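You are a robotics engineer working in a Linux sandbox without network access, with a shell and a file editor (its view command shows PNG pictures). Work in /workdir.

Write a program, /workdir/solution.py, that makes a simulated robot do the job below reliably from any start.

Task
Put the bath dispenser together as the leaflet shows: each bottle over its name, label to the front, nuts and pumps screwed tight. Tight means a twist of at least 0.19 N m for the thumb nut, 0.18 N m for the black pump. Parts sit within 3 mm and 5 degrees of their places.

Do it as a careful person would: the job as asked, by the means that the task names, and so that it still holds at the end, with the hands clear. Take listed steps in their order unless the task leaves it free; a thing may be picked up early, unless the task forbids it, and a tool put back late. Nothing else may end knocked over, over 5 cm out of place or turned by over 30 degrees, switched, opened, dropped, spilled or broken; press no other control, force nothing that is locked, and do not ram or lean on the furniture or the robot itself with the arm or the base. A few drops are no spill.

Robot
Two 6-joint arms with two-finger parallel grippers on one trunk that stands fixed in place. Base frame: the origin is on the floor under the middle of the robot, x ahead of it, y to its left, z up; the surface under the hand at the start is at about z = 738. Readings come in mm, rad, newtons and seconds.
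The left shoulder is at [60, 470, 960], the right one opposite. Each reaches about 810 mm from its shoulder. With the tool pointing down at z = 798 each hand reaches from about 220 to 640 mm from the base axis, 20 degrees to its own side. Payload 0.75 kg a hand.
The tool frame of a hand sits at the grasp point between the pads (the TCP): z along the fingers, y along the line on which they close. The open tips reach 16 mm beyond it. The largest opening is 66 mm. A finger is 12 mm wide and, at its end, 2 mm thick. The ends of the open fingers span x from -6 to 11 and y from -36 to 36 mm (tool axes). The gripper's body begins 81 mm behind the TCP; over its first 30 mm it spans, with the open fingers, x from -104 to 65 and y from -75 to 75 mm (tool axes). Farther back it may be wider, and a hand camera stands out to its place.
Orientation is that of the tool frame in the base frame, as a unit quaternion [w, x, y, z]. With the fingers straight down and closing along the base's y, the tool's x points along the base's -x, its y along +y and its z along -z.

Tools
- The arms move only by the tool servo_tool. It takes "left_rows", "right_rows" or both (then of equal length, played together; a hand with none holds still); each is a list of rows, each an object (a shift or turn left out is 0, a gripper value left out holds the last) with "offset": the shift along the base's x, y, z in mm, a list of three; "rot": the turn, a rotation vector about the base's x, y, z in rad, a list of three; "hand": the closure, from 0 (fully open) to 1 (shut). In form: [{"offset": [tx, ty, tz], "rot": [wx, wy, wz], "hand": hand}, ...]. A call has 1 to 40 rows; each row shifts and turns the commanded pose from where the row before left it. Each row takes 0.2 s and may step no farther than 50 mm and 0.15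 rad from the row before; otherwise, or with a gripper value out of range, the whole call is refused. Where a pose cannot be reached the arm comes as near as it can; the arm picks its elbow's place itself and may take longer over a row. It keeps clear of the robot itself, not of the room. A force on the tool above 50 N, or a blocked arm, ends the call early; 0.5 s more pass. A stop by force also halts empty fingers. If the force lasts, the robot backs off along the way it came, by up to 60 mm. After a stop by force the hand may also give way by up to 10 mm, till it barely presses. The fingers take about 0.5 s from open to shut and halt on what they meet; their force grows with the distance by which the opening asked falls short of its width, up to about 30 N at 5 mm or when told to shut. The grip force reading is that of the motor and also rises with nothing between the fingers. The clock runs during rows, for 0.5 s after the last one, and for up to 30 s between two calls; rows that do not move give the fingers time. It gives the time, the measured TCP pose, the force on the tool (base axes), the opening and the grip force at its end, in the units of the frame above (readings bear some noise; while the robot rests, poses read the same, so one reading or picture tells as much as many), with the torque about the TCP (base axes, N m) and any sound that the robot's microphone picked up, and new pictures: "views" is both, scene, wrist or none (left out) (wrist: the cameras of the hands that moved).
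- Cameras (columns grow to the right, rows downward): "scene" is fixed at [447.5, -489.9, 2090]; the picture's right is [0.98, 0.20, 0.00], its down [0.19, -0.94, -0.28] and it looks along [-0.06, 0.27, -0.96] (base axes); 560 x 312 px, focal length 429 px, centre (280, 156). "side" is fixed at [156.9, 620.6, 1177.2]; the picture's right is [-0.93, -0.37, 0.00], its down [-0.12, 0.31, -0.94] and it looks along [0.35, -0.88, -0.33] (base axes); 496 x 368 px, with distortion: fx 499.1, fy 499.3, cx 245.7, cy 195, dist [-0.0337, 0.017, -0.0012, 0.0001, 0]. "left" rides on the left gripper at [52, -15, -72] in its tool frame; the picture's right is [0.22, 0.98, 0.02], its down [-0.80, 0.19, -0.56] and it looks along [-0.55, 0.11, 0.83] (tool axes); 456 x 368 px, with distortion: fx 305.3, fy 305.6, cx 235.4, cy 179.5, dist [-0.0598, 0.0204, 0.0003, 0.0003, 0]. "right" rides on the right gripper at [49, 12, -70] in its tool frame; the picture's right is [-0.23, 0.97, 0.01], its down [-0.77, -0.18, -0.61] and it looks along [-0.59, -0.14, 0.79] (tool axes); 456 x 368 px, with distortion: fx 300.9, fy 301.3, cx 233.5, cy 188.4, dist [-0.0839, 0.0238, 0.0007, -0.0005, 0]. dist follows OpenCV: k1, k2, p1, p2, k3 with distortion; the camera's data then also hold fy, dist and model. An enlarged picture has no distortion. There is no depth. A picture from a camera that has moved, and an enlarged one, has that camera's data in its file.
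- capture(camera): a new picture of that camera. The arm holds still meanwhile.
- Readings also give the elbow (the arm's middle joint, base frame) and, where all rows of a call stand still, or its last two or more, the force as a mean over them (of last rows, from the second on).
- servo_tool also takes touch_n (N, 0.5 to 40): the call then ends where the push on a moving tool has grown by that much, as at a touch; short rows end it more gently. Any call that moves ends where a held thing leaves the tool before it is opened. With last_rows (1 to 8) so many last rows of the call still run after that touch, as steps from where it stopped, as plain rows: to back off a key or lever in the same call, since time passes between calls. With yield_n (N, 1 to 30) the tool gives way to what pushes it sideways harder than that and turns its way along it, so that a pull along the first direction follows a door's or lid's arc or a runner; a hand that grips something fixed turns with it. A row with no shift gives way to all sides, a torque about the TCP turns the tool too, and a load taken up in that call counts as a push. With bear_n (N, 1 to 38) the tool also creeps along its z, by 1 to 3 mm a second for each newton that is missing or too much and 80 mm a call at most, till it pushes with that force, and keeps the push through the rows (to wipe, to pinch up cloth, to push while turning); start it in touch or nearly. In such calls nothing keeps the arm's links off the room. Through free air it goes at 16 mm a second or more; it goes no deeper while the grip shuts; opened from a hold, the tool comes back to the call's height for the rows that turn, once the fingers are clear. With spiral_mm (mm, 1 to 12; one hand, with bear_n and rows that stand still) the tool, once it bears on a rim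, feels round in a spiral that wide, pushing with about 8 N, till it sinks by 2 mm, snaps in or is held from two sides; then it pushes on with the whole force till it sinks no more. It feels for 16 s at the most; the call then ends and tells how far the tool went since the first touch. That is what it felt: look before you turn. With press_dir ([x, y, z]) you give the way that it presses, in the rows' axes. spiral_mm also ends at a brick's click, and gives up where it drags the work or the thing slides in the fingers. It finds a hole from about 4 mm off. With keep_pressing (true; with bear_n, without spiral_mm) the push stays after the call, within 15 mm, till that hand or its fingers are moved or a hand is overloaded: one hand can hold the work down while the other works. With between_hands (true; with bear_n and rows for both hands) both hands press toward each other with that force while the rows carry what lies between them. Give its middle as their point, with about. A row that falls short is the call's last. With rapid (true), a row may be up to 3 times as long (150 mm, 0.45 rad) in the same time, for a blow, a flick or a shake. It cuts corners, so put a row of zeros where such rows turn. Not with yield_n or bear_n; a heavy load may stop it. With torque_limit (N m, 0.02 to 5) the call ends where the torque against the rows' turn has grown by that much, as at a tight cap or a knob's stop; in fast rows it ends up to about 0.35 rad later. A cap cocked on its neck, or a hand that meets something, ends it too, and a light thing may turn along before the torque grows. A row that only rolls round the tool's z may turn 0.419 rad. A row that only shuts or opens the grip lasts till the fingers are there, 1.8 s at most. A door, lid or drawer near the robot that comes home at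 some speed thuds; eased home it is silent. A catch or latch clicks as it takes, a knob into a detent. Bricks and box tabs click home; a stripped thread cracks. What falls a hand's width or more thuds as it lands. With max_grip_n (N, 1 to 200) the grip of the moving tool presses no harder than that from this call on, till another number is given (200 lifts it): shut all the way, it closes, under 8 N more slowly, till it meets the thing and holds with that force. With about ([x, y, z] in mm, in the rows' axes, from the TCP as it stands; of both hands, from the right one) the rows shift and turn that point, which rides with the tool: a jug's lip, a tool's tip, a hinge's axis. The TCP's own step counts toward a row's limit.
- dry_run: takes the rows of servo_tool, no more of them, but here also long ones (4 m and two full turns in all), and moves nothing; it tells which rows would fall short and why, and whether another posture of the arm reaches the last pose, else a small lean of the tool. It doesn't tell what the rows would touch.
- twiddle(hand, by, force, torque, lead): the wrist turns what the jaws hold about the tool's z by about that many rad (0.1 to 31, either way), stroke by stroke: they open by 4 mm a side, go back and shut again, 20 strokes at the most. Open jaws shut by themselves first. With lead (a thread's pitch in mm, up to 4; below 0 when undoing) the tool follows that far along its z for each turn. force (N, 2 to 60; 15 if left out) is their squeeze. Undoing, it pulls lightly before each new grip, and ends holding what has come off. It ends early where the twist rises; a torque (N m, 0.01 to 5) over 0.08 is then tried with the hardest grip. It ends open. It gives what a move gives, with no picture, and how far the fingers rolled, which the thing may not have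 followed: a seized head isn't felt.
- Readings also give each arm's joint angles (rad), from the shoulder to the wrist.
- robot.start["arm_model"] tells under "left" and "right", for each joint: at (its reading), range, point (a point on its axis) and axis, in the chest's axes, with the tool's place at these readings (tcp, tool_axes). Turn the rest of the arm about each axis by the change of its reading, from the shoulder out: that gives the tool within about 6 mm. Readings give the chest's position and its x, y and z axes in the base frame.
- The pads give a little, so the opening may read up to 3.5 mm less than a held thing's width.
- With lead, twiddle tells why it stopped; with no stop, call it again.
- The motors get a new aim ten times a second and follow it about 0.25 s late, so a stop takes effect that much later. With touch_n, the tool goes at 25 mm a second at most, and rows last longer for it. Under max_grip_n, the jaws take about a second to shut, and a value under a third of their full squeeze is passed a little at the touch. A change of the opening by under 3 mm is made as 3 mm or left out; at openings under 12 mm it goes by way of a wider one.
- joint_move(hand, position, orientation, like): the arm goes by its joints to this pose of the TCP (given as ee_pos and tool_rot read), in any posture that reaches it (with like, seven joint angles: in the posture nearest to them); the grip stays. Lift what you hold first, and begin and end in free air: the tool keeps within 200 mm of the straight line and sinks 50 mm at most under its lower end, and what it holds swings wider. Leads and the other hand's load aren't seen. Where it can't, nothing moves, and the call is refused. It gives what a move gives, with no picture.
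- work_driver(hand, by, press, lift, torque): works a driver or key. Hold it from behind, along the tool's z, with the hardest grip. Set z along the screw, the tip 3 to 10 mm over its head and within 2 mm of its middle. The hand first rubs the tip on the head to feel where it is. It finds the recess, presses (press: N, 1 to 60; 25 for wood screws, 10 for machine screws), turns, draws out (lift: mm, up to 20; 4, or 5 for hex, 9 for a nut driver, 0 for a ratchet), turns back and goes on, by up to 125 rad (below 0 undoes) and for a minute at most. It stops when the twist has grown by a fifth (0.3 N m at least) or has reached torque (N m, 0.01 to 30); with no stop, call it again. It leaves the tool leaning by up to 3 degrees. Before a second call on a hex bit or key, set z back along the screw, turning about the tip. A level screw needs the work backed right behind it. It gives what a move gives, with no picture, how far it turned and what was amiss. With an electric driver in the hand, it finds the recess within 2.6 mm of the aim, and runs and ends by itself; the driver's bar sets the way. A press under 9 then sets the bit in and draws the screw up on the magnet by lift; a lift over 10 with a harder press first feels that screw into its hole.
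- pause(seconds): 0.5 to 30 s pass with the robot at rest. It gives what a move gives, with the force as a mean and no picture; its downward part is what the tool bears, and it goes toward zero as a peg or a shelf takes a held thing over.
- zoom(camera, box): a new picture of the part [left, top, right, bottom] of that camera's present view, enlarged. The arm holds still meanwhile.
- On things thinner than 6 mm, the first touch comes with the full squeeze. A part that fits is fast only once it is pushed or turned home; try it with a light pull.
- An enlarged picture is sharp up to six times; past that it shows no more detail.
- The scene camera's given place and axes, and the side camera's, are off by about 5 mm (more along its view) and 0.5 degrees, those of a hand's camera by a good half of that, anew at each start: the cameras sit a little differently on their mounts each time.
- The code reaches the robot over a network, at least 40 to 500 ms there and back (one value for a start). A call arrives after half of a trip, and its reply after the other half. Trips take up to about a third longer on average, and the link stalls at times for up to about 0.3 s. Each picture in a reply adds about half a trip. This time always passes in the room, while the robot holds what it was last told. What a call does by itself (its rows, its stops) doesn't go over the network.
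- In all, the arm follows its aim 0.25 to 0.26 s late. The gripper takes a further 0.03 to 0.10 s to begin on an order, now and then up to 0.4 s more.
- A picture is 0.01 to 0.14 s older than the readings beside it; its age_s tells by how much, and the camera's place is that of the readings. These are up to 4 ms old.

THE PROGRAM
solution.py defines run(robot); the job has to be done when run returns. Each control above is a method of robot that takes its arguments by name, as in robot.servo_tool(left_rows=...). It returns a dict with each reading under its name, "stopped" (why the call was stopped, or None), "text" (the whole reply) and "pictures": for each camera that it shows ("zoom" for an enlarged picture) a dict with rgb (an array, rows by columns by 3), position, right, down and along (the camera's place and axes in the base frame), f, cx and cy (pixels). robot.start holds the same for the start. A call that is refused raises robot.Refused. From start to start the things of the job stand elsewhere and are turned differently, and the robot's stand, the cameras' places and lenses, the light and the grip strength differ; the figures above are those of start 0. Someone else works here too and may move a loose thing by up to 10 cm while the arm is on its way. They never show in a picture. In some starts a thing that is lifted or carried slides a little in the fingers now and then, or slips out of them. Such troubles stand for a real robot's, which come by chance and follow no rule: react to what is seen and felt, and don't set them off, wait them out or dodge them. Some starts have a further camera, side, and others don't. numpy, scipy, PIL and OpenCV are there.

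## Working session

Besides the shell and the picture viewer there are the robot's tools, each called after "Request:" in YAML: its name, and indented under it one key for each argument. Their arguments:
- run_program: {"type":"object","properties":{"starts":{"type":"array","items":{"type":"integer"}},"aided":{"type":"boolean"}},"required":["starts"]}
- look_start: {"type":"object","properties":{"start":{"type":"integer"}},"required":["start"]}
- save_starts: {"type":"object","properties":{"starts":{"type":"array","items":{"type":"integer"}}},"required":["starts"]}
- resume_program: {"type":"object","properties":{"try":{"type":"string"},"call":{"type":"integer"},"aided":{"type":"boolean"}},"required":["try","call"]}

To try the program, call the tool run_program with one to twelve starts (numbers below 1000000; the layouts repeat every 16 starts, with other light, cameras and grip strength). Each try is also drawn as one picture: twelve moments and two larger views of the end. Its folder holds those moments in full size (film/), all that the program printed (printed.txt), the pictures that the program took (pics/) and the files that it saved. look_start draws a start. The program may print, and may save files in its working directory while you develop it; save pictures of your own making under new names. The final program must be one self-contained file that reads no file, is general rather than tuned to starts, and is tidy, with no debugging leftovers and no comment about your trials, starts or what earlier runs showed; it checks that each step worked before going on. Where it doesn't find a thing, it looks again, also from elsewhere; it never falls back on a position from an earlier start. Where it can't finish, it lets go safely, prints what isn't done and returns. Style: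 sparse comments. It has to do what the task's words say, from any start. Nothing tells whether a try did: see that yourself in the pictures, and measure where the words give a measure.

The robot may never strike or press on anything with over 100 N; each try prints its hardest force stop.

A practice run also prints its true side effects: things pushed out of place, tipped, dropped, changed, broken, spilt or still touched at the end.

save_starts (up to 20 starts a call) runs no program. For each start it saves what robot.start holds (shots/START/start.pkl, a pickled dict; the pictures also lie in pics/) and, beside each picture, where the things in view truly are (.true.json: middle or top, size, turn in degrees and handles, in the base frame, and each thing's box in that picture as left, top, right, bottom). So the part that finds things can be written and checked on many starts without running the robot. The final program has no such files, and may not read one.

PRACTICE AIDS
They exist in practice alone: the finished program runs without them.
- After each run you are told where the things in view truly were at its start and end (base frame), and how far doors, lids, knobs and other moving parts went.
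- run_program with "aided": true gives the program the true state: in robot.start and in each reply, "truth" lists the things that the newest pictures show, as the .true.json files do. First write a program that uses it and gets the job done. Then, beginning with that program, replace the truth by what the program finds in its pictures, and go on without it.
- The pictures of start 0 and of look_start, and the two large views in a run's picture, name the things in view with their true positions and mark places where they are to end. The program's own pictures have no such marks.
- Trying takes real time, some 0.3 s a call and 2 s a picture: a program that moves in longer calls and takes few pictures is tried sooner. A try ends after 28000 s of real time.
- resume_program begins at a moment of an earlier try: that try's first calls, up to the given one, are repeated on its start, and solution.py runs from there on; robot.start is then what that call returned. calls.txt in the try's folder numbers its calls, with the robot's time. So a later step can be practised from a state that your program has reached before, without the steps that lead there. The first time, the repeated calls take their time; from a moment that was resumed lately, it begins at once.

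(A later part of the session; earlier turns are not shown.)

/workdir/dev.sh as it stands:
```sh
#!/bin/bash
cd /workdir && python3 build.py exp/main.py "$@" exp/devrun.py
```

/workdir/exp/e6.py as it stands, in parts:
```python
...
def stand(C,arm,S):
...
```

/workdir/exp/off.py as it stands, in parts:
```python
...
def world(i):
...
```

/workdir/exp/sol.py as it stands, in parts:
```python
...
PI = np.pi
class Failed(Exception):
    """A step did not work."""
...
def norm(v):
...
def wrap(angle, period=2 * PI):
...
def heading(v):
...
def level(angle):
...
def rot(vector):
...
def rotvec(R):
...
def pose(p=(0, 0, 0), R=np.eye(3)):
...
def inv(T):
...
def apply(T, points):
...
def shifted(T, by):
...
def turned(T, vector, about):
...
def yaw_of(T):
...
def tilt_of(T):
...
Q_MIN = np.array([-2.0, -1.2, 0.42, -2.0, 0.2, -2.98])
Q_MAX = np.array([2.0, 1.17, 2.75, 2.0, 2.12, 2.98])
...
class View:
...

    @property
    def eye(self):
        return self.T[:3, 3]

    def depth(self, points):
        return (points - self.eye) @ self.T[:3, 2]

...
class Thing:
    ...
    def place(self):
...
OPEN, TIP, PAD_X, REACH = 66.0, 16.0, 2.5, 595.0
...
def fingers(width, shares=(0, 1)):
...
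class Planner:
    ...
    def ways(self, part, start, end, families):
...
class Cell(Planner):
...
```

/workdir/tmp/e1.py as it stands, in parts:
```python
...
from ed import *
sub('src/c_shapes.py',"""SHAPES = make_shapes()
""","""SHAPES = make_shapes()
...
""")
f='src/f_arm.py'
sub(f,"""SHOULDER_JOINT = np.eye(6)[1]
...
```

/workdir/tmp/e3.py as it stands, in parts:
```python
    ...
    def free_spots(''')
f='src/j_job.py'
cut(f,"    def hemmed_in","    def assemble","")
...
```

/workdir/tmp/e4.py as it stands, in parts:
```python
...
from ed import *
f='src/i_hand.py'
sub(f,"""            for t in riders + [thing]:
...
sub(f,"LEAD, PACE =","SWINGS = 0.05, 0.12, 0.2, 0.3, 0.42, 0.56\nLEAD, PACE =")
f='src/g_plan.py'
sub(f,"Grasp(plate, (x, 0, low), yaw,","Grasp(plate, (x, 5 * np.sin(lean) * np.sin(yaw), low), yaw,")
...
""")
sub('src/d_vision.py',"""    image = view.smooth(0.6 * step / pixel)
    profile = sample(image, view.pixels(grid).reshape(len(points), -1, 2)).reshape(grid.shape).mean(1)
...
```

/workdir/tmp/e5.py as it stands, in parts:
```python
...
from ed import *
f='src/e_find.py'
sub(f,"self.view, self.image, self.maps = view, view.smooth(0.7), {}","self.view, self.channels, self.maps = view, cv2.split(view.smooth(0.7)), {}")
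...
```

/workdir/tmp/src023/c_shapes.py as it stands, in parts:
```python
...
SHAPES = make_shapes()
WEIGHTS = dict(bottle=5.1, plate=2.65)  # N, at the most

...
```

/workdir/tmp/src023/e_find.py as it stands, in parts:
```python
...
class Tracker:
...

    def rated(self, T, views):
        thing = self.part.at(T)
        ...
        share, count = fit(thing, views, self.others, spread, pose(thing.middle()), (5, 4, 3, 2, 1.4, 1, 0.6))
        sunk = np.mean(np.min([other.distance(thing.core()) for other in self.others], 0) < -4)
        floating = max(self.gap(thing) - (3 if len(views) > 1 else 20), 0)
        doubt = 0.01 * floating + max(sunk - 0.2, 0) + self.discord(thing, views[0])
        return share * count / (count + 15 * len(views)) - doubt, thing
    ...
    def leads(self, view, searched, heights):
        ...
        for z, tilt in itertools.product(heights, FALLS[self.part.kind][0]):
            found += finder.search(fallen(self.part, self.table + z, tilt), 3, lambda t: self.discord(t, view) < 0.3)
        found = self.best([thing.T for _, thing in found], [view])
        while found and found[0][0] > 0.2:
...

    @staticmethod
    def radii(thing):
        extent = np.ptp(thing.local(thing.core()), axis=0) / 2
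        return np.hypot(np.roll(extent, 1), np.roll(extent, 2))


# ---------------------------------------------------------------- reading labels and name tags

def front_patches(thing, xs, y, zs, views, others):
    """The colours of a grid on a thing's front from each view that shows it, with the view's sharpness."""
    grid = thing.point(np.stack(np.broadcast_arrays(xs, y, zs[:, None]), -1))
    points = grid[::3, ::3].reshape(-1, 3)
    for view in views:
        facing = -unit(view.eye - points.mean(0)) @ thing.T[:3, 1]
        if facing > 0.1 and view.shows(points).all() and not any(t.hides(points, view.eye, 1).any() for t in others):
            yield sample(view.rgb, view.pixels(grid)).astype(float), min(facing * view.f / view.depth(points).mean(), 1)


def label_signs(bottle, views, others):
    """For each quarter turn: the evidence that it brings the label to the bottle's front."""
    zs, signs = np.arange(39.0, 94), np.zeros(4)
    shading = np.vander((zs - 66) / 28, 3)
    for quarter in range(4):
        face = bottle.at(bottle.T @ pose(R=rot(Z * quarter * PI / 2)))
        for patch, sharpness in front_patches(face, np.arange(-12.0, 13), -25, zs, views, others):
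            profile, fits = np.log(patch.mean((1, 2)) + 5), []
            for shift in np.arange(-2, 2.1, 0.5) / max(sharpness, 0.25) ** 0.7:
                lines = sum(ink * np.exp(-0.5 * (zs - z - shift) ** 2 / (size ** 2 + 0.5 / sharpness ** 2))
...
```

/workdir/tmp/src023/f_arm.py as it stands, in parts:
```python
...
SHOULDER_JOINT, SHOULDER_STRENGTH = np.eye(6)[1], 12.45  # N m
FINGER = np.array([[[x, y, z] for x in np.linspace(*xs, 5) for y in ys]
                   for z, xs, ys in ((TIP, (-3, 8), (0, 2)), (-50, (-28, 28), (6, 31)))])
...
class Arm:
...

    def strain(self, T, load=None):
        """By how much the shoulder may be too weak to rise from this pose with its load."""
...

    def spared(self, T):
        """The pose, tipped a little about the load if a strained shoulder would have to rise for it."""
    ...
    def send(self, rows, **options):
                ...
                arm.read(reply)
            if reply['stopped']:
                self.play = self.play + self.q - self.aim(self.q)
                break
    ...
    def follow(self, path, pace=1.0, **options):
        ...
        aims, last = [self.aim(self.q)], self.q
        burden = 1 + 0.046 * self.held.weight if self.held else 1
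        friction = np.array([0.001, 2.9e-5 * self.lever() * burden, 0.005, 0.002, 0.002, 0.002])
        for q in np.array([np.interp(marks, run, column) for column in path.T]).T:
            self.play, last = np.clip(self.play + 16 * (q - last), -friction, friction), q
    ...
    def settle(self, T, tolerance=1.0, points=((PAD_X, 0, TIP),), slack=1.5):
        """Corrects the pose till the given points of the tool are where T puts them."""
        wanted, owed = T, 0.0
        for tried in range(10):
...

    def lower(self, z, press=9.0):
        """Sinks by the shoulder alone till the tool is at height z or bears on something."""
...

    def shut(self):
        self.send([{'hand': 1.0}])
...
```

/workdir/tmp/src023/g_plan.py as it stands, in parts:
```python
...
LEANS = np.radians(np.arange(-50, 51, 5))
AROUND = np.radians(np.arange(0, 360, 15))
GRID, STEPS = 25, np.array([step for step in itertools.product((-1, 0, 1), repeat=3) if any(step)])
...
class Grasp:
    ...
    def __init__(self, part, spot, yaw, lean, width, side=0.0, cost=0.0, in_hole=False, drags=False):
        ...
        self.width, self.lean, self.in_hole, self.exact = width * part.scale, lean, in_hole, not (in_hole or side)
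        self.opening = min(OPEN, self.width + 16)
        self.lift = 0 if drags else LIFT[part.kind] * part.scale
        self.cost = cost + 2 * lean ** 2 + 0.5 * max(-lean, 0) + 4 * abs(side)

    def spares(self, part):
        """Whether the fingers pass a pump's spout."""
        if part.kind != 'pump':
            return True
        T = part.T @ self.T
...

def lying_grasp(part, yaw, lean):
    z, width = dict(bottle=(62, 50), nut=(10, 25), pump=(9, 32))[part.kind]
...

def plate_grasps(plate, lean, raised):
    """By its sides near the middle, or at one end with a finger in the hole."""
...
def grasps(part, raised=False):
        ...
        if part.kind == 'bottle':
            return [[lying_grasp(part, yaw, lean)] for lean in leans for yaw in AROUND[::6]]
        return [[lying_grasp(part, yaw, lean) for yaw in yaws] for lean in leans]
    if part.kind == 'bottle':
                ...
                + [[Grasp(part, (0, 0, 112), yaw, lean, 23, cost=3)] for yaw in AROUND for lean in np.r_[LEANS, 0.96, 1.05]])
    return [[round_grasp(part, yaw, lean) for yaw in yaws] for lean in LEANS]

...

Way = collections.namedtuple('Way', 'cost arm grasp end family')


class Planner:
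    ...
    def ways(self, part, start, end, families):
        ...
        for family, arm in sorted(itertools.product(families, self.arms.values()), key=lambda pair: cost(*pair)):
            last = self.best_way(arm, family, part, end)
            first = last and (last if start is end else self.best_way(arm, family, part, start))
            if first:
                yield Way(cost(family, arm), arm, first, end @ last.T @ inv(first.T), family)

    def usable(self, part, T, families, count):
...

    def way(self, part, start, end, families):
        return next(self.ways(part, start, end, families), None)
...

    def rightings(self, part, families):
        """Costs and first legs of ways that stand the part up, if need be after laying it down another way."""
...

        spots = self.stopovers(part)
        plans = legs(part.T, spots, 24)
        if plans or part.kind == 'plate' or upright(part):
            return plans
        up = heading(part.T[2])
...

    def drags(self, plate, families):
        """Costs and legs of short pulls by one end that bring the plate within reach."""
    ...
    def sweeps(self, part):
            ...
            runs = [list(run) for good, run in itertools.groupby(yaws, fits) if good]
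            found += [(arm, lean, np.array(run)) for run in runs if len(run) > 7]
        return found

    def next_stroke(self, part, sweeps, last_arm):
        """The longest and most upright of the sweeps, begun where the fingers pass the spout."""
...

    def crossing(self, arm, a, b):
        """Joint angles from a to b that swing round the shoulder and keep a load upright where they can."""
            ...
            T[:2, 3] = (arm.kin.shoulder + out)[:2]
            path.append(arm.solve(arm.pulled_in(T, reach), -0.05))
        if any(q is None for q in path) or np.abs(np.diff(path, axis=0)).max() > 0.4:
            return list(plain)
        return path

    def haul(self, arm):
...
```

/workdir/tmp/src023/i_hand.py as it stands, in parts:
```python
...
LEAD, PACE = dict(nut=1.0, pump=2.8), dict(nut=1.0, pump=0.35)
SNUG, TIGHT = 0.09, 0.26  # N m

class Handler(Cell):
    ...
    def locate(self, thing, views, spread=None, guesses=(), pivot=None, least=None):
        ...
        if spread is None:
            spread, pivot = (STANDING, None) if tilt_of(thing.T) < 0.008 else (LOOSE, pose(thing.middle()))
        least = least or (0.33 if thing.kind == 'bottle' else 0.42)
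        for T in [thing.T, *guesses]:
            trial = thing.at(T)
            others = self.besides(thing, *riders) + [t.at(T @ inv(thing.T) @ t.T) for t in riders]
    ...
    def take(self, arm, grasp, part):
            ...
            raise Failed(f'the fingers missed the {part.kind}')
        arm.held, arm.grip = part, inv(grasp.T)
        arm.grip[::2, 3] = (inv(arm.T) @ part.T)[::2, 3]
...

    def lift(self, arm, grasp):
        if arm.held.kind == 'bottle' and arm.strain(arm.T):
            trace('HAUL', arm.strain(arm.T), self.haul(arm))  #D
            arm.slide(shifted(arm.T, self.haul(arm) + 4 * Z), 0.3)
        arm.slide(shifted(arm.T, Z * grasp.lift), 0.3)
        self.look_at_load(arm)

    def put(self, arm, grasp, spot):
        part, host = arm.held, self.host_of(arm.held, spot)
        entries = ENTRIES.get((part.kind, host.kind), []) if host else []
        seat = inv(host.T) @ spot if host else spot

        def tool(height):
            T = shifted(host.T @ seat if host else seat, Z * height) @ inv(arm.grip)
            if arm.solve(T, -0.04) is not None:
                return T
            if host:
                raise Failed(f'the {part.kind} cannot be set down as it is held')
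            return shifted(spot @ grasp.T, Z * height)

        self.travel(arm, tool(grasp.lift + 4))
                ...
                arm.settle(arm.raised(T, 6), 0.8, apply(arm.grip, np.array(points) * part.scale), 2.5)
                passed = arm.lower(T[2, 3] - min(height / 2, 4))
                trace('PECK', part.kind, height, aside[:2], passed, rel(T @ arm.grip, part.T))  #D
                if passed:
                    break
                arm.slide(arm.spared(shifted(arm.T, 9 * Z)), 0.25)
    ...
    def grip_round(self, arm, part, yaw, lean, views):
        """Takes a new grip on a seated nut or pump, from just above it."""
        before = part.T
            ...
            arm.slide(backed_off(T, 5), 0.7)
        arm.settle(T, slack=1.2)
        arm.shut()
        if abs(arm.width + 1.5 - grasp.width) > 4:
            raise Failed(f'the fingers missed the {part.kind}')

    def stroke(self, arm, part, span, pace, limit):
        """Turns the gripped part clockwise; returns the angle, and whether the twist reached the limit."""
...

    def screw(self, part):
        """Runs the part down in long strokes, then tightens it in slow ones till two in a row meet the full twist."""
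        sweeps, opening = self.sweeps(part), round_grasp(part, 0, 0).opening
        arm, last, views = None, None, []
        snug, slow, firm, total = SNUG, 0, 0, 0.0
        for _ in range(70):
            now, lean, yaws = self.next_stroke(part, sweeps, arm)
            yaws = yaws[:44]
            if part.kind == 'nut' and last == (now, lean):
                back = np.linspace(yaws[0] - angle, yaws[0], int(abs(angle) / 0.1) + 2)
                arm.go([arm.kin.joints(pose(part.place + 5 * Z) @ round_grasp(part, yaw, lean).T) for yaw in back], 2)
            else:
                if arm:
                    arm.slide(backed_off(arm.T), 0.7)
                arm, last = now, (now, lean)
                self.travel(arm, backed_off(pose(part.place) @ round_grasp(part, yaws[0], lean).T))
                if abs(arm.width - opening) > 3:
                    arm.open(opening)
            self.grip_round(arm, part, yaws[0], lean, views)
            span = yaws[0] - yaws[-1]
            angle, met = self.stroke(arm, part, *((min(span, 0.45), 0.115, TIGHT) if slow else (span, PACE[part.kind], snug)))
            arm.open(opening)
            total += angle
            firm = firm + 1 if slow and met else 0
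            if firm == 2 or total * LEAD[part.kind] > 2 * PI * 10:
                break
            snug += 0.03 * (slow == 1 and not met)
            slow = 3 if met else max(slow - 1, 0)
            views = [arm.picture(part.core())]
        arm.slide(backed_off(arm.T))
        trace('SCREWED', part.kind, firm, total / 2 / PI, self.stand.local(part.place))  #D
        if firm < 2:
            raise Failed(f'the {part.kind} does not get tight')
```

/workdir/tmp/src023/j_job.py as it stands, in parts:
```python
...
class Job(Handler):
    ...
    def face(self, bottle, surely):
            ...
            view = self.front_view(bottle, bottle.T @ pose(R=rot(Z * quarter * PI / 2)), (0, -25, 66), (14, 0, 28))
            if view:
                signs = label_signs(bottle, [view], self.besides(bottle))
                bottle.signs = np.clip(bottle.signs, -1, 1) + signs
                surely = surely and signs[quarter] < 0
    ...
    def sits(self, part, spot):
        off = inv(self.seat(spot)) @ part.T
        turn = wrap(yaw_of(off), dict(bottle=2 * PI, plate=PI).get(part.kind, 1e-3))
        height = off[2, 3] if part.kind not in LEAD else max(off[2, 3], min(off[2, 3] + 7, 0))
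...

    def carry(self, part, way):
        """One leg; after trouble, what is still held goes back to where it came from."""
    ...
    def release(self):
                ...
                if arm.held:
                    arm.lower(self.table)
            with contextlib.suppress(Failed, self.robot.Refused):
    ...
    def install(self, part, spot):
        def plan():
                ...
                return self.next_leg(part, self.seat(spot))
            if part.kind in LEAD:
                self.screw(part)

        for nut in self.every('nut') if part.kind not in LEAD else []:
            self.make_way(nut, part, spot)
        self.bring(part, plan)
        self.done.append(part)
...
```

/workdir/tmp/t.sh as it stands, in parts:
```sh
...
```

View /workdir/tmp/m.png

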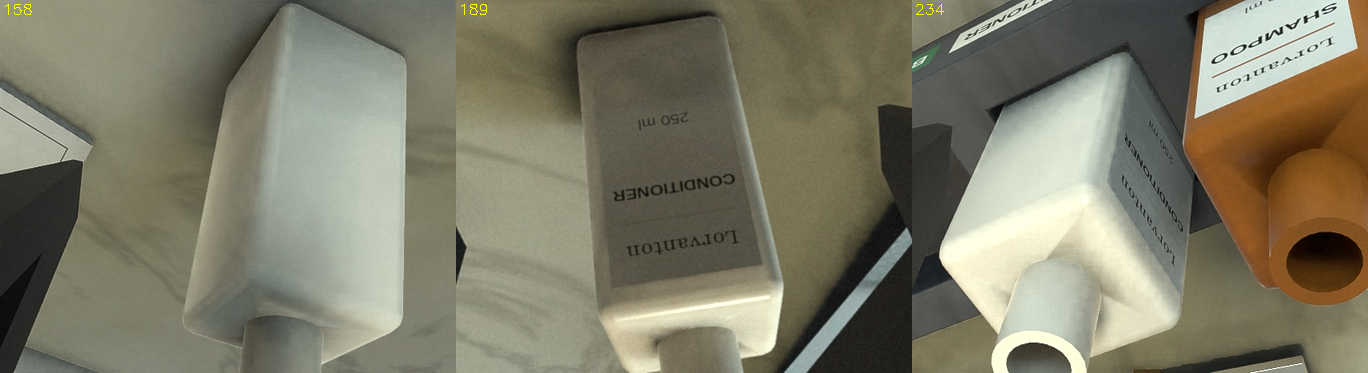

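```bash
cd /workdir && cat > tmp/e.py <<'E'
import sys; sys.path[:0]=['tmp']
from ed import *
f='src/f_arm.py'
cut(f,"    def strain(self","    def spared",'''    def moment(self, T, load=None):
        """The moment of the arm's weight, and of a load's, about the shoulder."""
        q = self.kin.joints(T)
        far_end = 1.13 * T[:3, 2] + (load.weight * (load.place - self.kin.shoulder) / 1000 if load else 0)
        return 6.86 * np.sin(q[1] + 0.169) + 4.19 * np.sin(q[1] + q[2]) + far_end @ level(q[0])

    def strain(self, T, load=None):
        """By how much the shoulder may be too weak to rise from this pose with its load."""
        load = load or self.held and self.held.at(T @ self.grip)
        return max(self.moment(T, load) - SHOULDER_STRENGTH, 0.0) if load and load.weight else 0.0

    def weigh(self):
        """The weight of a load that the shoulder has just lifted against its friction."""
        effort = np.cross(self.wrist(self.T), self.force) @ np.cross(Z, level(self.q[0]))
        return (effort - 380 * self.moment(self.T)) / (1.35 * self.lever())

''')
sub(f,"""            if reply['stopped']:
""","""            if 'out of reach' in reply['text']:
                reply['stopped'] = reply['stopped'] or 'out of reach'
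            if reply['stopped']:
""")
sub(f,"""        burden = 1 + 0.046 * self.held.weight if self.held else 1
        friction = np.array([0.001, 2.9e-5 * self.lever() * burden, 0.005, 0.002, 0.002, 0.002])
""","""        friction = np.array([0.001, 0.00155 * abs(self.moment(poses[-1], self.held)), 0.005, 0.002, 0.002, 0.002])
""")
cut(f,"        wanted, owed = T, 0.0","    def lower",'''        wanted, owed, rise = T, 0.0, 0.0
        for tried in range(10):
            T, asked = self.spared(wanted), rise
            error = apply(T, points) - apply(self.T, points)
            aside, rise = max(norm(error[:, :2]).max(), 40 * norm(rotvec(T @ inv(self.T)))), error[:, 2].mean()
            trace('settle %.1f %.1f' % (aside, rise))  #D
            if max(aside / tolerance, abs(rise) / slack) < 1 + 0.08 * tried:
                return
            owed = owed - rise if rise < 0.6 * asked < 0 else 0
            if owed > 14:
                self.play[1] += owed / self.lever()
                raise Failed('something is under the hand')
            self.slide(shifted(T, -Z * rise * (abs(rise) < 0.6 * slack)))

''')
sub(f,"    def shut(self):",'''    def stir(self, z):
        """Slides a load that bears on a rim in widening circles, with the shoulder and elbow still, till it sinks to z."""
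        start, joints = self.q, np.eye(6)[[0, 3, 4]]
        reach = [((self.kin.tool(start + 1e-3 * joint) - self.kin.tool(start)) @ self.grip)[:2, 3] / 1e-3 for joint in joints]
        for radius in STIRS:
            circle = radius * level(np.linspace(0, 2.2 * PI, 14) + radius)[:, :2] @ np.linalg.pinv(reach) @ joints
            if self.send(self.rows(self.aim(start) + np.r_[0 * circle[:1], circle, 0 * circle[:1]]))['stopped']:
                return False
            trace('stir', radius, self.T[2, 3] - z, (self.T - self.kin.tool(start))[:2, 3])  #D
            if self.T[2, 3] <= z:
                break
        self.play = self.play + start - self.q
        return self.T[2, 3] <= z

    def shut(self):''')
sub(f,"FINGER = np.array(","STIRS = 2, 3.2, 4.4, 5.6, 7, 8.5, 10\nFINGER = np.array(")

f='src/i_hand.py'
sub(f,"SNUG, TIGHT = 0.09, 0.26  # N m","STILL_LOOSE = dict(nut=NUT_SET - 3.5, pump=FLOOR + PUMP_SET - 2.7)\nSNUG, TIGHT = 0.15, 0.26  # N m")
sub(f,"""            spread, pivot = (STANDING, None) if tilt_of(thing.T) < 0.008 else (LOOSE, pose(thing.middle()))
""","""            spread, pivot = (STANDING, None) if tilt_of(thing.T) < 0.008 else (LOOSE, pose(thing.middle()))
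            if spread is STANDING and thing.kind == 'bottle':
                spread = UNTURNED
""")
sub('src/d_vision.py',"LOOSE = ","UNTURNED = np.array([8, 8, 0.15, 0.0005, 0.0005, 0.008, 0])\nLOOSE = ")
cut(f,"    def lift(self","    def put",'''    def lift(self, arm, grasp):
        part, floor = arm.held, arm.T[2, 3]
        for _ in range(3):
            if part.kind == 'bottle' and arm.strain(arm.T):
                trace('HAUL', arm.strain(arm.T), self.haul(arm))  #D
                arm.slide(shifted(arm.T, self.haul(arm) + 4 * Z), 0.3)
            top = shifted(arm.T, Z * (floor + grasp.lift + 2 - arm.T[2, 3]))
            arm.slide(top, 0.3)
            if part.kind != 'bottle':
                break
            weight = np.clip(arm.weigh(), part.weight, min(1.3 * part.weight, HEAVIEST))
            trace('WEIGHT', arm.weigh(), weight, arm.T[2, 3] - floor)  #D
            for bottle in self.every('bottle'):
                bottle.weight = weight
            if arm.T[2, 3] > floor + 0.53 * grasp.lift:
                break
            arm.play[1] += arm.kin.joints(top)[1] - arm.q[1]
        self.look_at_load(arm)

''')
sub('src/c_shapes.py',"WEIGHTS = dict(bottle=5.1, plate=2.65)  # N, at the most","WEIGHTS, HEAVIEST = dict(bottle=5.1, plate=2.65), 8.0  # N, on the safe side")
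cut(f,"            if arm.solve(T, -0.04) is not None:\n                return T","            return shifted(spot @ grasp.T",'''            for tip in 0, 0.02, 0.04, 0.06:
                tipped = turned(T, tip * np.cross(level(heading(arm.wrist(T))), Z), (T @ arm.grip)[:3, 3])
                if arm.solve(tipped, -0.04) is not None:
                    return tipped
            if host:
                raise Failed(f'the {part.kind} cannot be set down as it is held')
''')
sub(f,"""                passed = arm.lower(T[2, 3] - min(height / 2, 4))
""","""                passed = arm.lower(T[2, 3] - min(height / 2, 4))
                if not passed and part.kind == 'pump' and height < TUBE and arm.T[2, 3] < T[2, 3] + 4:
                    passed = arm.stir(T[2, 3] - 2.5)
""")
cut(f,"        if abs(arm.width + 1.5 - grasp.width) > 4:","    def stroke",'''        return abs(arm.width + 1.5 - grasp.width) < 4

''')
sub(f,'"""Takes a new grip on a seated nut or pump, from just above it."""','"""Takes a new grip on a seated nut or pump, from just above it; tells whether the fingers hold it well."""')
sub(f,"arm.settle(T, slack=1.2)","arm.settle(T, slack=1.2 if part.kind == 'nut' else 2)")
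cut(f,"    def screw(self",None,'''    def screw(self, part):
        """Runs the part down in long strokes, then tightens it in slow ones. Friction in the arm can pass for
        a twist, so that counts only when the part is down and when it is met again and again."""
        sweeps, opening = self.sweeps(part), round_grasp(part, 0, 0).opening
        arm, last, ended, views = None, None, 0.0, []
        slow, firm, total = 0, 0.0, 0.0
        for count in range(80):
            sweep, yaws = self.short_stroke(part, sweeps, last, count % 3 - 1) if slow else self.long_stroke(part, sweeps, arm)
            if part.kind == 'nut' and sweep is last:
                back = np.linspace(ended, yaws[0], int(abs(ended - yaws[0]) / 0.1) + 2)
                arm.go([arm.kin.joints(pose(part.place + 5 * Z) @ round_grasp(part, yaw, sweep.lean).T) for yaw in back], 2)
            else:
                if arm:
                    arm.slide(backed_off(arm.T), 0.7)
                arm, last = sweep.arm, sweep
                self.travel(arm, backed_off(pose(part.place) @ round_grasp(part, yaws[0], sweep.lean).T))
                if abs(arm.width - opening) > 3:
                    arm.open(opening)
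            if not self.grip_round(arm, part, yaws[0], sweep.lean, views):
                arm.open(opening)
                if not self.grip_round(arm, part, yaws[0], sweep.lean, []):
                    raise Failed(f'the fingers missed the {part.kind}')
            pace, limit = (0.115, TIGHT) if slow else (PACE[part.kind], SNUG)
            angle, met = self.stroke(arm, part, yaws[0] - yaws[-1], pace, limit)
            arm.open(opening)
            total, ended = total + angle, yaws[0] - angle
            down = self.stand.local(part.place)[2] < STILL_LOOSE[part.kind]
            firm = firm + 1 if slow and met and down else max(firm - 0.5, 0) * bool(slow)
            if firm >= 3 or total * LEAD[part.kind] > 2 * PI * 10:
                break
            slow = 3 if met and down else 1 if met and not slow and angle < 0.2 else max(slow - 1, 0)
            views = [arm.picture(part.core())]
        arm.slide(backed_off(arm.T))
        trace('SCREWED', part.kind, firm, total / 2 / PI, self.stand.local(part.place))  #D
        if firm < 3:
            raise Failed(f'the {part.kind} does not get tight')
''')

f='src/g_plan.py'
sub(f,"found += [(arm, lean, np.array(run)) for","found += [Sweep(arm, lean, np.array(run)) for")
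sub(f,"'cost arm grasp end family')\n","'cost arm grasp end family')\nSweep = collections.namedtuple('Sweep', 'arm lean yaws')\n")
cut(f,"    def next_stroke","    def crossing",'''    @staticmethod
    def best_stroke(part, sweeps, longest, worth):
        """The sweep and the yaws of the stroke of most worth that begins where the fingers pass the spout."""
        strokes = [(sweep, sweep.yaws[first:first + longest]) for sweep in sweeps for first in range(len(sweep.yaws) - 4)]
        for sweep, yaws in sorted(strokes, key=lambda stroke: -worth(*stroke)):
            if round_grasp(part, yaws[0] - yaw_of(part.T), sweep.lean).spares(part):
                return sweep, yaws
        raise Failed(f'the {part.kind} cannot be turned')

    def long_stroke(self, part, sweeps, last_arm):
        def worth(sweep, yaws):
            return (len(yaws) + 0.01 * len(sweep.yaws)) * (1 - sweep.lean) * (1 + 0.6 * (sweep.arm is last_arm))

        return self.best_stroke(part, sweeps, 44, worth)

    def short_stroke(self, part, sweeps, last, side):
        """A stroke near the posture in which the arm is least stretched, where it feels a twist best."""
        def worth(sweep, yaws):
            off = abs(yaws.mean() - heading(part.place - sweep.arm.kin.shoulder) - 0.2 * side)
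            stretch = norm(sweep.arm.wrist(pose(part.place) @ round_grasp(part, yaws.mean(), sweep.lean).T))
            return len(yaws) + 0.3 * (sweep is last) + (sweep.arm is last.arm) - off - 3 * sweep.lean - max(stretch - 555, 0) / 30

        return self.best_stroke(part, sweeps, 6, worth)

''')
sub(f,"""            path.append(arm.solve(arm.pulled_in(T, reach), -0.05))
        if any(q is None for q in path) or np.abs(np.diff(path, axis=0)).max() > 0.4:
            return list(plain)
        return path
""","""            path.append(arm.solve(arm.pulled_in(T, reach), -0.25))
        if any(q is None for q in path) or np.abs(np.diff(path, axis=0)).max() > 0.4:
            return list(plain)
        return list(np.clip(path, Q_MIN, Q_MAX))
""")

f='src/e_find.py'
sub(f,"for shift in np.arange(-2, 2.1, 0.5) / max(sharpness, 0.25) ** 0.7:","for shift in np.arange(-4.8, 5, 0.6):")
sub(f,"""        sunk = np.mean(np.min([other.distance(thing.core()) for other in self.others], 0) < -4)
""","")
sub(f,"doubt = 0.01 * floating + max(sunk - 0.2, 0) + self.discord(thing, views[0])","doubt = 0.01 * floating + self.clash(thing) + self.discord(thing, views[0])")
sub(f,"    def rated(self",'''    def clash(self, thing):
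        """How much of the thing lies in another one, or is another one."""
        points = thing.core()[::3]
        gaps = np.min([other.distance(points) for other in self.others], 0)
        return max(np.mean(gaps < -4) - 0.2, np.mean(gaps < 2) - 0.55, 0)

    def rated(self''')
sub(f,"3, lambda t: self.discord(t, view) < 0.3)\n        found = self.best([thing.T for _, thing in found], [view])","3,\n                                   lambda t: self.discord(t, view) < 0.3 and self.clash(t) < 0.4)\n        found = self.best([self.part.T, self.part.noted] + [thing.T for _, thing in found], [view])")

f='src/j_job.py'
sub(f,"""            if view:
                signs =""","""            if view:
                self.locate(bottle, [view, self.from_above(bottle.surface())])
                signs =""")
cut(f,"        turn = wrap(yaw_of(off)","    def carry",'''        if part.kind in LEAD:
            return norm(off[:2, 3]) < 5 and -10 < off[2, 3] < 2.8 and tilt_of(off) < 0.12
        turn = wrap(yaw_of(off), 2 * PI if part.kind == 'bottle' else PI)
        return norm(off[:3, 3]) < 3 and max(tilt_of(off), abs(turn)) < np.radians(4.5)

''')
sub(f,"arm.lower(self.table)","arm.lower(self.table, 22)")
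E
python3 tmp/e.py && python3 build.py - && cat tmp/plan.py tmp/par.sh tmp/lab2.py
```

```text
import sys; sys.path[:0]=['/workdir/exp']
from off import *
SEED=int(os.environ.get('SEED',0)); ONLY=os.environ.get('ONLY','bnp')
def bring(P,t,goal,out):
    s=t.kind[:2]+':'
    for n in P.every('nut') if t.kind not in LEAD else []:
        if P.hemmed_in(n,t,goal): bring(P,n,None,out)
    for leg in range(4):
        try: w=P.next_leg(t,goal); a,g,to=w.arm,w.grasp,w.end
        except Failed:
            s+='FAIL'; t.T=t.T if goal is None else goal; break
        s+='%s%d'%(a.name[0].upper(),round(np.degrees(g.lean)))+('n' if t.kind=='bottle' and g.width<30 else '')+('@%d'%abs(apply(g.T,(PAD_X,0,13))[0])+'h'*g.in_hole+('D%d'%norm(to[:3,3]-t.place))*(g.lift==0)+'s'*int(abs(g.T[2,1])>.01) if t.kind=='plate' else '')+'!'*MARGINS.index(P.margin)
        try:
            a.q=a.kin.joints(t.T@g.T); a.held,a.grip,a.width=t,inv(g.T),g.width; a.rounding=0*Z
            h=P.haul(a) if t.kind=='bottle' and a.strain(a.T) else 0*Z
            a.q=a.kin.joints(shifted(t.T@g.T,Z*g.lift+h))
            if norm(h): s+='H%d'%norm(h)
            if a.strain(a.T)>.05: s+='S%.1f'%a.strain(a.T)
            if g.lift:
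                t.T=a.T@a.grip; G=shifted(to@g.T,Z*(g.lift+4)); t1=time.time(); p=P.low_route(a,G); t1=time.time()-t1; o=P.route(a,G)
                def stat(p):
                    Q=np.array([a.q]+list(p)); c=np.array([(a.kin.tool(q)@a.grip)[:3,3] for q in Q]); d=norm(np.diff(c,axis=0)); return '%d/%d'%(d.sum(),(d*(c[1:,2]-P.table)).sum()/d.sum())
                if os.environ.get('LOW'): s+='[%s>%s %.0fs]'%(stat(o),p and stat(p),t1)
        except Failed: s+='NOROUTE'
        a.held=None; t.T=to
        if goal is None or norm(to[:3,3]-goal[:3,3])<1: break
    out.append(s)
def screw(P,t,turns,out):
    sw=P.sweeps(t); a=None; tot=0; L=[]
    try:
        while tot<turns*2*PI and len(L)<40:
            a,l,ys=P.next_stroke(t,sw,a); d=min(ys[0]-ys[-1],turns*2*PI-tot+.01); tot+=d; t.T=t.T@pose(R=rot(-Z*d)); L.append((a.name[0].upper(),round(np.degrees(l))))
    except Failed: out[-1]+='STUCK'
    out[-1]+='(%d%s%d)'%(len(L),''.join(sorted({x[0] for x in L})),max([x[1] for x in L]+[0])); t.T=shifted(t.T,-5*Z)
for i in map(int,sys.argv[1:]):
    rng=np.random.default_rng(SEED*100+i)
    P=world(i); K=lambda k:[t for t in P.things if t.kind==k]; S=K('stand')[0]; out=[]; t0=time.time(); at=lambda *p: pose(S.point(p),S.T[:3,:3])
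    if SEED:
        for t in P.things:
            if t.kind in('block','pump','rest'): continue
            for _ in range(30):
                n=t.at(shifted(turned(t.T,Z*rng.uniform(-1,1)*(3 if t.kind=='bottle' else .15),t.place),np.r_[rng.uniform(-25,25,2),0]))
                if all(o.distance(n.surface()).min()>22 and n.distance(o.surface()).min()>22 for o in P.besides(t) if o.kind!='rest'):
                    if t.kind=='plate': K('rest')[0].T=n.T@inv(t.T)@K('rest')[0].T
                    t.T=n.T; break
    for b,x in zip(sorted(K('bottle'),key=lambda t:t.name)[::-1] if not SEED else rng.permutation(K('bottle')),(-72,0,72)):
        if 'b' in ONLY: bring(P,b,at(x,0,FLOOR),out)
        else: b.T=at(x,0,FLOOR)
    bring(P,K('plate')[0],at(0,0,POST_TOP),out)
    if 'n' in ONLY:
        for t,x in zip(sorted(K('nut'),key=lambda t:t.place[0]),(-STUD_X,STUD_X)): bring(P,t,at(x,0,NUT_SET),out); screw(P,t,6,out)
    if 'p' in ONLY:
        for t,x in zip(sorted(K('pump'),key=lambda t:t.place[0]),(-72,0,72)): bring(P,t,at(x,0,FLOOR+PUMP_SET),out); screw(P,t,rng.uniform(1.7,2.7),out)
    print(i,*out,'%.0fs'%(time.time()-t0),flush=True)
#!/bin/bash
cd /workdir; (python3 $1 0 1 2 3 4 5 6 7 > tmp/o1.txt 2>&1 &  python3 $1 8 9 10 11 12 13 14 15 > tmp/o2.txt 2>&1; wait); cat tmp/o1.txt tmp/o2.txt
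import sys; sys.path[:0]=['/workdir/tmp']
from lab import *
A=[]
for i in range(16):
    d=pickle.load(open(f'tmp/cal{i}.pkl','rb')); T=things(i); V=[d['ov']]+d['V']; out=[]
    B=sorted([t for t in T if t.kind=='bottle'],key=lambda t:t.name)[::-1]
    for b in B:
        TRACE.clear(); out.append(label_signs(b,V,[t for t in T if t is not b]).round(1)); A+=[list(map(float,t.split()[1:])) for t in TRACE]
    h=tag_hues(T[0],V,T[1:]); bh=[bottle_hue(b,d['ov']) for b in B]
    print(i,*out,h and assign(h,bh),h and np.round([x[0]-x[1] for x in h],1),np.round([x[0]-x[1] for x in bh],1))
A=np.array(A)
for lo,hi in((0,.15),(.15,.25),(.25,.4),(.4,1.1)):
    m=(A[:,1]>lo)&(A[:,1]<=hi); print(lo,hi,np.percentile(A[m&(A[:,0]==0),2],[0,10,50]),np.percentile(A[m&(A[:,0]>0),2],[50,90,100]))
```

```bash
cd /workdir && cat > tmp/e.py <<'E'
import sys; sys.path[:0]=['tmp']
from ed import *
f='src/g_plan.py'
sub(f,"    return [[round_grasp(part, yaw, lean) for yaw in yaws] for lean in LEANS]","    return [[round_grasp(part, yaw, lean) for yaw in yaws] for lean in np.r_[LEANS, 0.96, 1.05]]")
cut(f,"        if part.kind != 'pump':\n            return self.spread_out","    def way(self",'''        step = dict(bottle=2, plate=1, nut=24).get(part.kind)
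        return self.spread_out(part, np.eye(3), step) if step else []

    def next_leg(self, part, goal):
        """The next leg of a part's way to its goal; with no goal, or if it has fallen, to where it can stand."""
        families = grasps(part, part.place[2] > self.table + 9)
        usual = self.plans if goal is not None and upright(part) else self.rightings
        choices = [(usual, margin) for margin in MARGINS]
        if part.kind == 'plate':
            choices = [(method, margin) for margin in MARGINS for method in (usual, self.drags)]
        elif part.kind == 'pump' and upright(part):
            choices += [(self.rightings, margin) for margin in MARGINS]
        for method, self.margin in choices:
            plans = method(part, families, goal)
            if plans:
                return min(plans, key=lambda plan: plan[0])[1]
        raise Failed(f'the {part.kind} is out of reach')

''')
sub(f,"def rightings(self, part, families):","def rightings(self, part, families, goal):")
sub(f,"def drags(self, plate, families):","def drags(self, plate, families, _):")
sub(f,"""        spots = self.stopovers(part)
        plans = legs(part.T, spots, 24)
        if plans or part.kind == 'plate' or upright(part):
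""","""        spots = [goal] if part.kind == 'pump' else self.stopovers(part)
        plans = legs(part.T, spots, 24)
        if plans or part.kind == 'plate' or upright(part) and part.kind != 'pump':
""")
sub('tmp/plan.py',"a,l,ys=P.next_stroke(t,sw,a);","(a,l,_),ys=w=P.long_stroke(t,sw,a);")
sub('tmp/plan.py',"    out[-1]+='(%d%s%d)'","""    for k in (-1,1):
        s2,y2=P.short_stroke(t,sw,w[0],k); out[-1]+='<%s%d,%d,%d>'%(s2.arm.name[0],round(np.degrees(s2.lean)),len(y2),norm(s2.arm.wrist(pose(t.place)@round_grasp(t,y2.mean(),s2.lean).T))) if os.environ.get('SHORT') else ''
    out[-1]+='(%d%s%d)'""")
E
python3 tmp/e.py && python3 build.py - && ONLY=np SHORT=1 tmp/par.sh tmp/plan.py
```

```text
0 pl:R10@35 nu:R15<r20,6,549><r20,6,549>(18R20) nu:R5<r0,6,462><r0,6,462>(11R0) pu:R10<r8,6,556><r8,6,556>(6R8) pu:R0<r0,6,535><r0,6,535>(4R0) pu:R0<r0,6,491><r0,6,491>(3R0) 8s
1 pl:R35@26S0.1 nu:R30<l25,6,555><l25,6,555>(22L25) nu:R5<r0,6,487><r0,6,487>(11R0) pu:R30<r30,6,545><r30,6,545>(9LR35) pu:R15<r8,6,564><r8,6,564>(9R8) pu:R0<r0,6,527><r0,6,528>(4R0) 14s
2 pl:R40@110hS0.4R15@25 nu:R-5L10<l20,6,548><l20,6,548>(18L20) nu:R20<r0,6,548><r0,6,548>(11R0) pu:R50<l25,6,558><l25,6,558>(8L40) pu:R30<r30,6,552><r30,6,552>(8LR40) pu:R15<r8,6,566><r8,6,566>(8R20) 24s
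3 pl:R30@34 nu:R0L15<l25,6,545><l25,6,545>(20L25) nu:R0<r0,6,507><r0,6,507>(11R0) pu:R30<r40,6,528><r40,6,528>(8LR40) pu:R15<r20,6,533><r20,6,533>(6R20) pu:R0<r0,6,547><r0,6,547>(5R0) 19s
4 pl:L25@127D47L35@36S0.3 nu:R50L5<l8,6,568><l8,6,568>(17L8) nu:R30<r8,6,552><r8,6,552>(11R0) pu:R45<l30,6,551><l30,6,551>(10LR40) pu:R30<r35,6,554><r35,6,554>(10R35) pu:R20<r20,6,548><r20,6,548>(9R20) 31s
5 pl:R5@105hR0@0 nu:R15<l20,6,551><l20,6,551>(18L20) nu:R0<r0,6,510><r0,6,510>(11R0) pu:R15<r20,6,532><r20,6,532>(8R20) pu:R5<r0,6,565><r0,6,565>(5R0) pu:R0<r0,6,531><r0,6,531>(4R0) 15s
6 pl:R40@105hsL20@0 nu:R0L0<l0,6,539><l0,6,539>(11L0) nu:R45R10<r15,6,556><r15,6,556>(18R15) pu:R50<l8,6,553><l8,6,553>(4L0) pu:R40<r30,6,552><r30,6,552>(9LR35) pu:R30<r25,6,538><r25,6,539>(7R40) 42s
7 pl:L35@108hR25@15 nu:R-5L15<l20,6,557><l20,6,557>(20L20) nu:R-25!!<r8,6,550><r8,6,550>(11R0) pu:R50<l30,6,547><l30,6,547>(11L40) pu:R35<r30,6,560><r30,6,560>(14LR40) pu:R20<r20,6,543><r20,6,543>(8R20) 48s
8 pl:R10@26 nu:R15<r15,6,557><r15,6,557>(18R15) nu:R5<r0,6,371><r0,6,371>(11R0) pu:R5<r0,6,562><r0,6,562>(4R0) pu:R0<r0,6,491><r0,6,491>(5R0) pu:R0<r0,6,422><r0,6,422>(4R0) 7s
9 pl:R25@27 nu:R25<r35,6,542><r35,6,542>(22R35) nu:R15<r0,6,498><r0,6,498>(11R0) pu:R25<r30,6,556><r30,6,556>(9R40) pu:R10<r0,6,575><r8,6,546>(4R0) pu:R0<r0,6,528><r0,6,528>(4R0) 8s
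10 pl:L35@116hR20@0 nu:R5L0<l0,6,574><l0,6,574>(11L0) nu:R25<r0,6,549><r0,6,549>(11R0) pu:R35<l20,6,542><l20,6,542>(8L35) pu:R25<r20,6,554><r20,6,554>(6R40) pu:R10<r8,6,551><r0,6,579>(5R0) 25s
11 pl:R5@109hsR20@0 nu:R15L15<l20,6,562><l20,6,562>(22L20) nu:R30<r0,6,551><r0,6,551>(11R0) pu:R40<l30,6,555><l30,6,553>(9L40) pu:R25<r25,6,556><r25,6,556>(7R40) pu:R10<r8,6,569><r8,6,573>(6R15) 34s
12 nu:R20 pl:R0@33 nu:R0<r8,6,554><r8,6,554>(11R0) nu:R0<r0,6,444><r0,6,444>(11R0) pu:R0<r0,6,551><r0,6,551>(4R0) pu:R0<r0,6,506><r0,6,506>(5R0) pu:R0<r0,6,469><r0,6,469>(4R0) 15s
13 pl:R-15@0S0.1R-5@0 nu:R30<l8,6,552><l8,6,552>(11L0) nu:R35<r0,6,521><r0,6,521>(11R0) pu:R30<l20,6,549><l20,6,549>(9LR30) pu:R15<r20,6,530><r20,6,530>(8R20) pu:R0<r0,6,552><r0,6,552>(5R0) 37s
14 nu:R10 pl:R20@24R0@0 nu:R25<r30,6,567><r30,6,567>(31R30) nu:R0<r0,6,496><r0,6,496>(11R0) pu:R25<r25,6,547><r25,6,547>(10R35) pu:R10<r8,6,554><r8,6,554>(4R0) pu:R0<r0,6,531><r0,6,531>(5R0) 18s
15 pl:L15@114D48sL25@33 nu:R5L0<l0,6,562><l0,6,562>(11L0) nu:R0<r0,6,553><r0,6,553>(11R0) pu:R40<l8,6,570><l8,6,570>(7L8) pu:R25<l20,6,562><l20,6,562>(10LR35) pu:R40<r8,6,566><r8,6,566>(6R15) 31s
```

```bash
cd /workdir && cat exp/off.py | tail -30; tmp/t.sh 023 38 'settle|lower|TROUBLE|REFOUND|TRUE|!!' 140 | awk '$1>245 && $1<295'; cat > tmp/x.py <<'E'
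import sys; sys.path[:0]=['/workdir/exp']
from off import *
N=pickle.load(open('runs/023_start38/notes.pkl','rb'))[0]
P=world(6); P.things=[Thing(k,T,s) for k,T,s in N['others']]; t=Thing(N['kind'],N['T'],N['k']); P.things.append(t); P.table=P.things[0].place[2]
for o in P.things: print(o.kind,o.place.round(),round(np.degrees(yaw_of(o.T))),o.distance(t.surface()).min().round())
for P.margin in MARGINS: print(P.margin,[(w.arm.name,round(np.degrees(w.grasp.lean)),round(w.grasp.width)) for w in itertools.islice(P.ways(t,t.T,t.T,grasps(t)),8)])
E
python3 tmp/x.py
```

```text
import sys; sys.path[:0]=['/workdir/exp','/workdir/tmp']
from sol import *
from tr import truth
def from_truth(tr):
    out=[]; k=[t for t in tr if 'stand' in t['name']][0]['size'][0]/280
    for t in tr:
        kind=t['name'].split()[-1]
        if kind not in SHAPES: continue
        a=np.radians(t['yaw']); T=pose(np.r_[t['centre'][:2],t['foot_top_z'][0]],rot(Z*a))
        if kind=='pump': T=T@pose([0,7.8*k,TUBE*k],rot(-Z*PI/2))
        if kind=='block': T=T@pose(R=rot(Z*PI/2))
        if kind=='rest': T[2,3]=t['foot_top_z'][1]
        o=Thing(kind,T,k if kind!='rest' else t['size'][0]/114); o.name=t['name']; out.append(o)
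    if not any(t.kind=='block' for t in out):
        p=np.array([t.place for t in out if t.kind=='pump']); out.append(Thing('block',pose(p.mean(0)-Z*k*BLOCK_TOP,rot(Z*heading(p[2]-p[0]))),k)); out[-1].name='block'
    if not any(t.kind=='rest' for t in out): out.append(Thing('rest',[t for t in out if t.kind=='plate'][0].T,1.05))
    return out
class FR: pass
def world(i):
    P=Planner(); P.robot=FR(); P.robot.start=pickle.load(open(f'/workdir/shots/{i}/start.pkl','rb'))
    P.arms={h:Arm(P,h) for h in('left','right')}; P.things=from_truth(truth(i)); P.table=[t for t in P.things if t.kind=='stand'][0].place[2]
    P.farthest=max(t.surface()[:,0].max() for t in P.things)
    return P
249 426 !! None | left hand out of reach approached as far as the arm can: row 10 (row 10: joint 5 at its end (1 is at the shoulder); short 
250 427 !! None | left hand out of reach approached as far as the arm can: row 1 (row 1: joint 5 at its end (1 is at the shoulder); short by
252 427 settle 145 -121.5
253 432 !! None | left hand out of reach approached as far as the arm can: row 5 (row 5: joint 5 at its end (1 is at the shoulder); short by
254 438 settle 83.3 -65.7
254 438 TROUBLE in carry something is under the hand
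255 449 !! None | left hand out of reach approached as far as the arm can: row 38 (row 38: the arm is stretched; short by 4 mm and 0.07 rad)
256 450 !! None | left hand out of reach approached as far as the arm can: row 2 (row 2: the arm is stretched; short by 3 mm and 0.07 rad)
261 452 settle 97.1 -90
263 469 settle 3.7 -30.8
263 469 TROUBLE something is under the hand
265 471 lower 168 owed 5.9 [-2.8 2.3 -1.5]
266 472 lower 161.2 owed 7.2 [-11.6 9.5 -2.7]
267 474 lower 156.3 owed 10.2 [-5.8 3.8 -0.4]
288 523 REFOUND bottle 0.63 3 [503.55 -30.9 806.2 ] 90.37 1.58
288 523 TRUE ([502 -27 804] 90 [781 828])
292 556 TROUBLE the bottle is out of reach
stand [492.  16. 744.] -72 2.0
bottle [528. 325. 743.] 25 257.0
bottle [470.  83. 758.] -72 29.0
plate [648. -54. 756.] 100 88.0
block [ 540. -273.  743.] 171 143.0
pump [ 470. -262.  843.] -97 162.0
pump [ 540. -273.  843.] -98 165.0
pump [ 611. -284.  843.] -97 199.0
rest [648. -51. 756.] 89 84.0
nut [ 376. -191.  743.] 0 155.0
nut [ 498. -176.  743.] 0 74.0
bottle [490.  35. 807.] -175 -11.0
8 []
5 []
2.5 []
```

```bash
cd /workdir && cat > tmp/e.py <<'E'
import sys; sys.path[:0]=['tmp']
from ed import *
f='src/g_plan.py'
sub(f,"""            return [[lying_grasp(part, yaw, lean)] for lean in leans for yaw in AROUND[::6]]
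""","""            return [[lying_grasp(part, yaw, lean, askew) for askew in ASKEW] for lean in leans for yaw in AROUND[::6]]
""")
cut(f,"def lying_grasp","def plate_grasps",'''def lying_grasp(part, yaw, lean, askew=0.0):
    """A bottle that is taken askew rolls square with the fingers."""
    z, width = dict(bottle=(62, 50), nut=(10, 25), pump=(9, 32))[part.kind]
    grasp = Grasp(part, (0, 0, 0), yaw + askew, lean, width * (1 + abs(askew) / 4))
    grasp.T[:3, 3] = Z * z * part.scale - grasp.T[:3, :3] @ (PAD_X, 0, TIP - 2.5 - 5 * np.sin(lean) ** 4)
    grasp.cost, grasp.roll = 4 * wrap(lean, PI / 4) ** 2 + 0.6 * np.cos(lean) ** 2, pose(R=rot(Z * askew))
    return grasp


''')
sub(f,"        self.opening = min(OPEN, self.width + 16)\n","        self.opening, self.roll = min(OPEN, self.width + 16), pose()\n")
sub(f,"AROUND = np.radians(np.arange(0, 360, 15))","AROUND, ASKEW = np.radians(np.arange(0, 360, 15)), (0, -0.15, 0.15, -0.3, 0.3)")
sub(f,"""            last = self.best_way(arm, family, part, end)
            first = last and (last if start is end else self.best_way(arm, family, part, start))
            if first:
                yield Way(cost(family, arm), arm, first, end @ last.T @ inv(first.T), family)
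""","""            last = self.best_way(arm, family, part, end)
            first = last and (last if start is end else self.best_way(arm, family, part, start))
            if first:
                yield Way(cost(family, arm) + 8 * abs(yaw_of(first.roll)), arm, first, end @ last.T @ first.grip, family)
""")
sub(f,"    def spares(self, part):",'''    @property
    def grip(self):
        """The part's pose in the tool's frame once it is held."""
        return inv(self.T) @ self.roll

    def spares(self, part):''')
f='src/i_hand.py'
sub(f,"arm.held, arm.grip = part, inv(grasp.T)","arm.held, arm.grip = part, grasp.grip")
sub(f,"return shifted(spot @ grasp.T, Z * height)","return shifted(spot @ inv(grasp.grip), Z * height)")
E
python3 tmp/e.py && python3 build.py - && cat >> tmp/x.py <<'E'
t0=time.time(); w=P.next_leg(t,None); print(w.arm.name,np.degrees(w.grasp.lean),w.grasp.width,w.end.round(2),time.time()-t0)
E
python3 tmp/x.py | tail -8; cat tmp/right.py
```

```text
bottle [490.  35. 807.] -175 -11.0
8 [('right', 90, 51), ('right', 78, 51)]
5 [('right', 90, 51), ('right', 78, 51), ('right', 65, 51)]
2.5 [('right', 90, 51), ('right', 78, 51), ('right', 65, 49)]
right 90.0 50.987210582803264 [[  0.    -0.71  -0.71 379.47]
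 [  0.    -0.71   0.71 -65.35]
 [ -1.    -0.     0.   765.61]
 [  0.     0.     0.     1.  ]] 54.097169637680054
import sys; sys.path[:0]=['/workdir/exp']
from off import *
for i in map(int,sys.argv[1:]):
    rng=np.random.default_rng(i+int(os.environ.get('SEED',0))*100); out=[]; t0=time.time()
    for kind,tilt in (('bottle',90),('nut',90),('nut',180),('pump',90),('pump',90)):
        P=world(i); S=P.every('stand')[0]; at=lambda *p: pose(S.point(p),S.T[:3,:3]); t=P.every(kind)[rng.integers(2)]
        if kind!='bottle':
            for b,x in zip(P.every('bottle'),(-72,0,72)): b.T=at(x,0,FLOOR)
            P.every('plate')[0].T=at(0,0,POST_TOP)
        while 1:
            n=t.resting(rot(Z*rng.uniform(0,7))@rot(Y*np.radians(tilt))@rot(Z*(kind=='pump')*rng.choice([-1.15,1.15])),P.table); n.T=shifted(n.T,np.r_[t.place[:2]+rng.normal(0,50,2),0])
            if min(o.distance(n.surface()).min() for o in P.besides(t))>8 and n.middle()[0]>225: break
        t.T=n.T; s='%s%d@%d,%d:'%(kind[:2],tilt,*n.middle()[:2])
        for leg in range(4):
            try: w=P.next_leg(t,None)
            except Failed: s+='FAIL'; break
            a,g=w.arm,w.grasp; s+='%s%d'%(a.name[0].upper(),round(np.degrees(g.lean)))+'!'*MARGINS.index(P.margin)
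            a.held,a.grip,a.width=t,inv(g.T),g.width; a.q=a.kin.joints(shifted(t.T@g.T,Z*g.lift))
            try: P.route(a,shifted(w.end@g.T,Z*g.lift))
            except Failed: s+='NOROUTE'
            a.held=None; t.T=w.end
            if upright(t): break
        out.append(s)
    print(i,*out,'%.0fs'%(time.time()-t0),flush=True)
```

```bash
cd /workdir && cat > tmp/e.py <<'E'
import sys; sys.path[:0]=['tmp']
from ed import *
f='src/g_plan.py'
sub(f,"grasp.cost, grasp.roll = 4 * wrap(lean, PI / 4) ** 2 + 0.6 * np.cos(lean) ** 2, pose(R=rot(Z * askew))","grasp.cost, grasp.askew = 4 * wrap(lean, PI / 4) ** 2 + 0.6 * np.cos(lean) ** 2, askew")
sub(f,"self.opening, self.roll = min(OPEN, self.width + 16), pose()","self.opening, self.askew = min(OPEN, self.width + 16), 0.0")
sub(f,"return inv(self.T) @ self.roll","return inv(self.T) @ pose(R=rot(Z * self.askew))")
sub(f,"8 * abs(yaw_of(first.roll))","8 * abs(first.askew)")
sub(f,"last = self.best_way(arm, family, part, end)","last = self.best_way(arm, [grasp for grasp in family if start is end or not grasp.askew], part, end)")
E
python3 tmp/e.py && ./dev.sh
```

```text
(no output)
```

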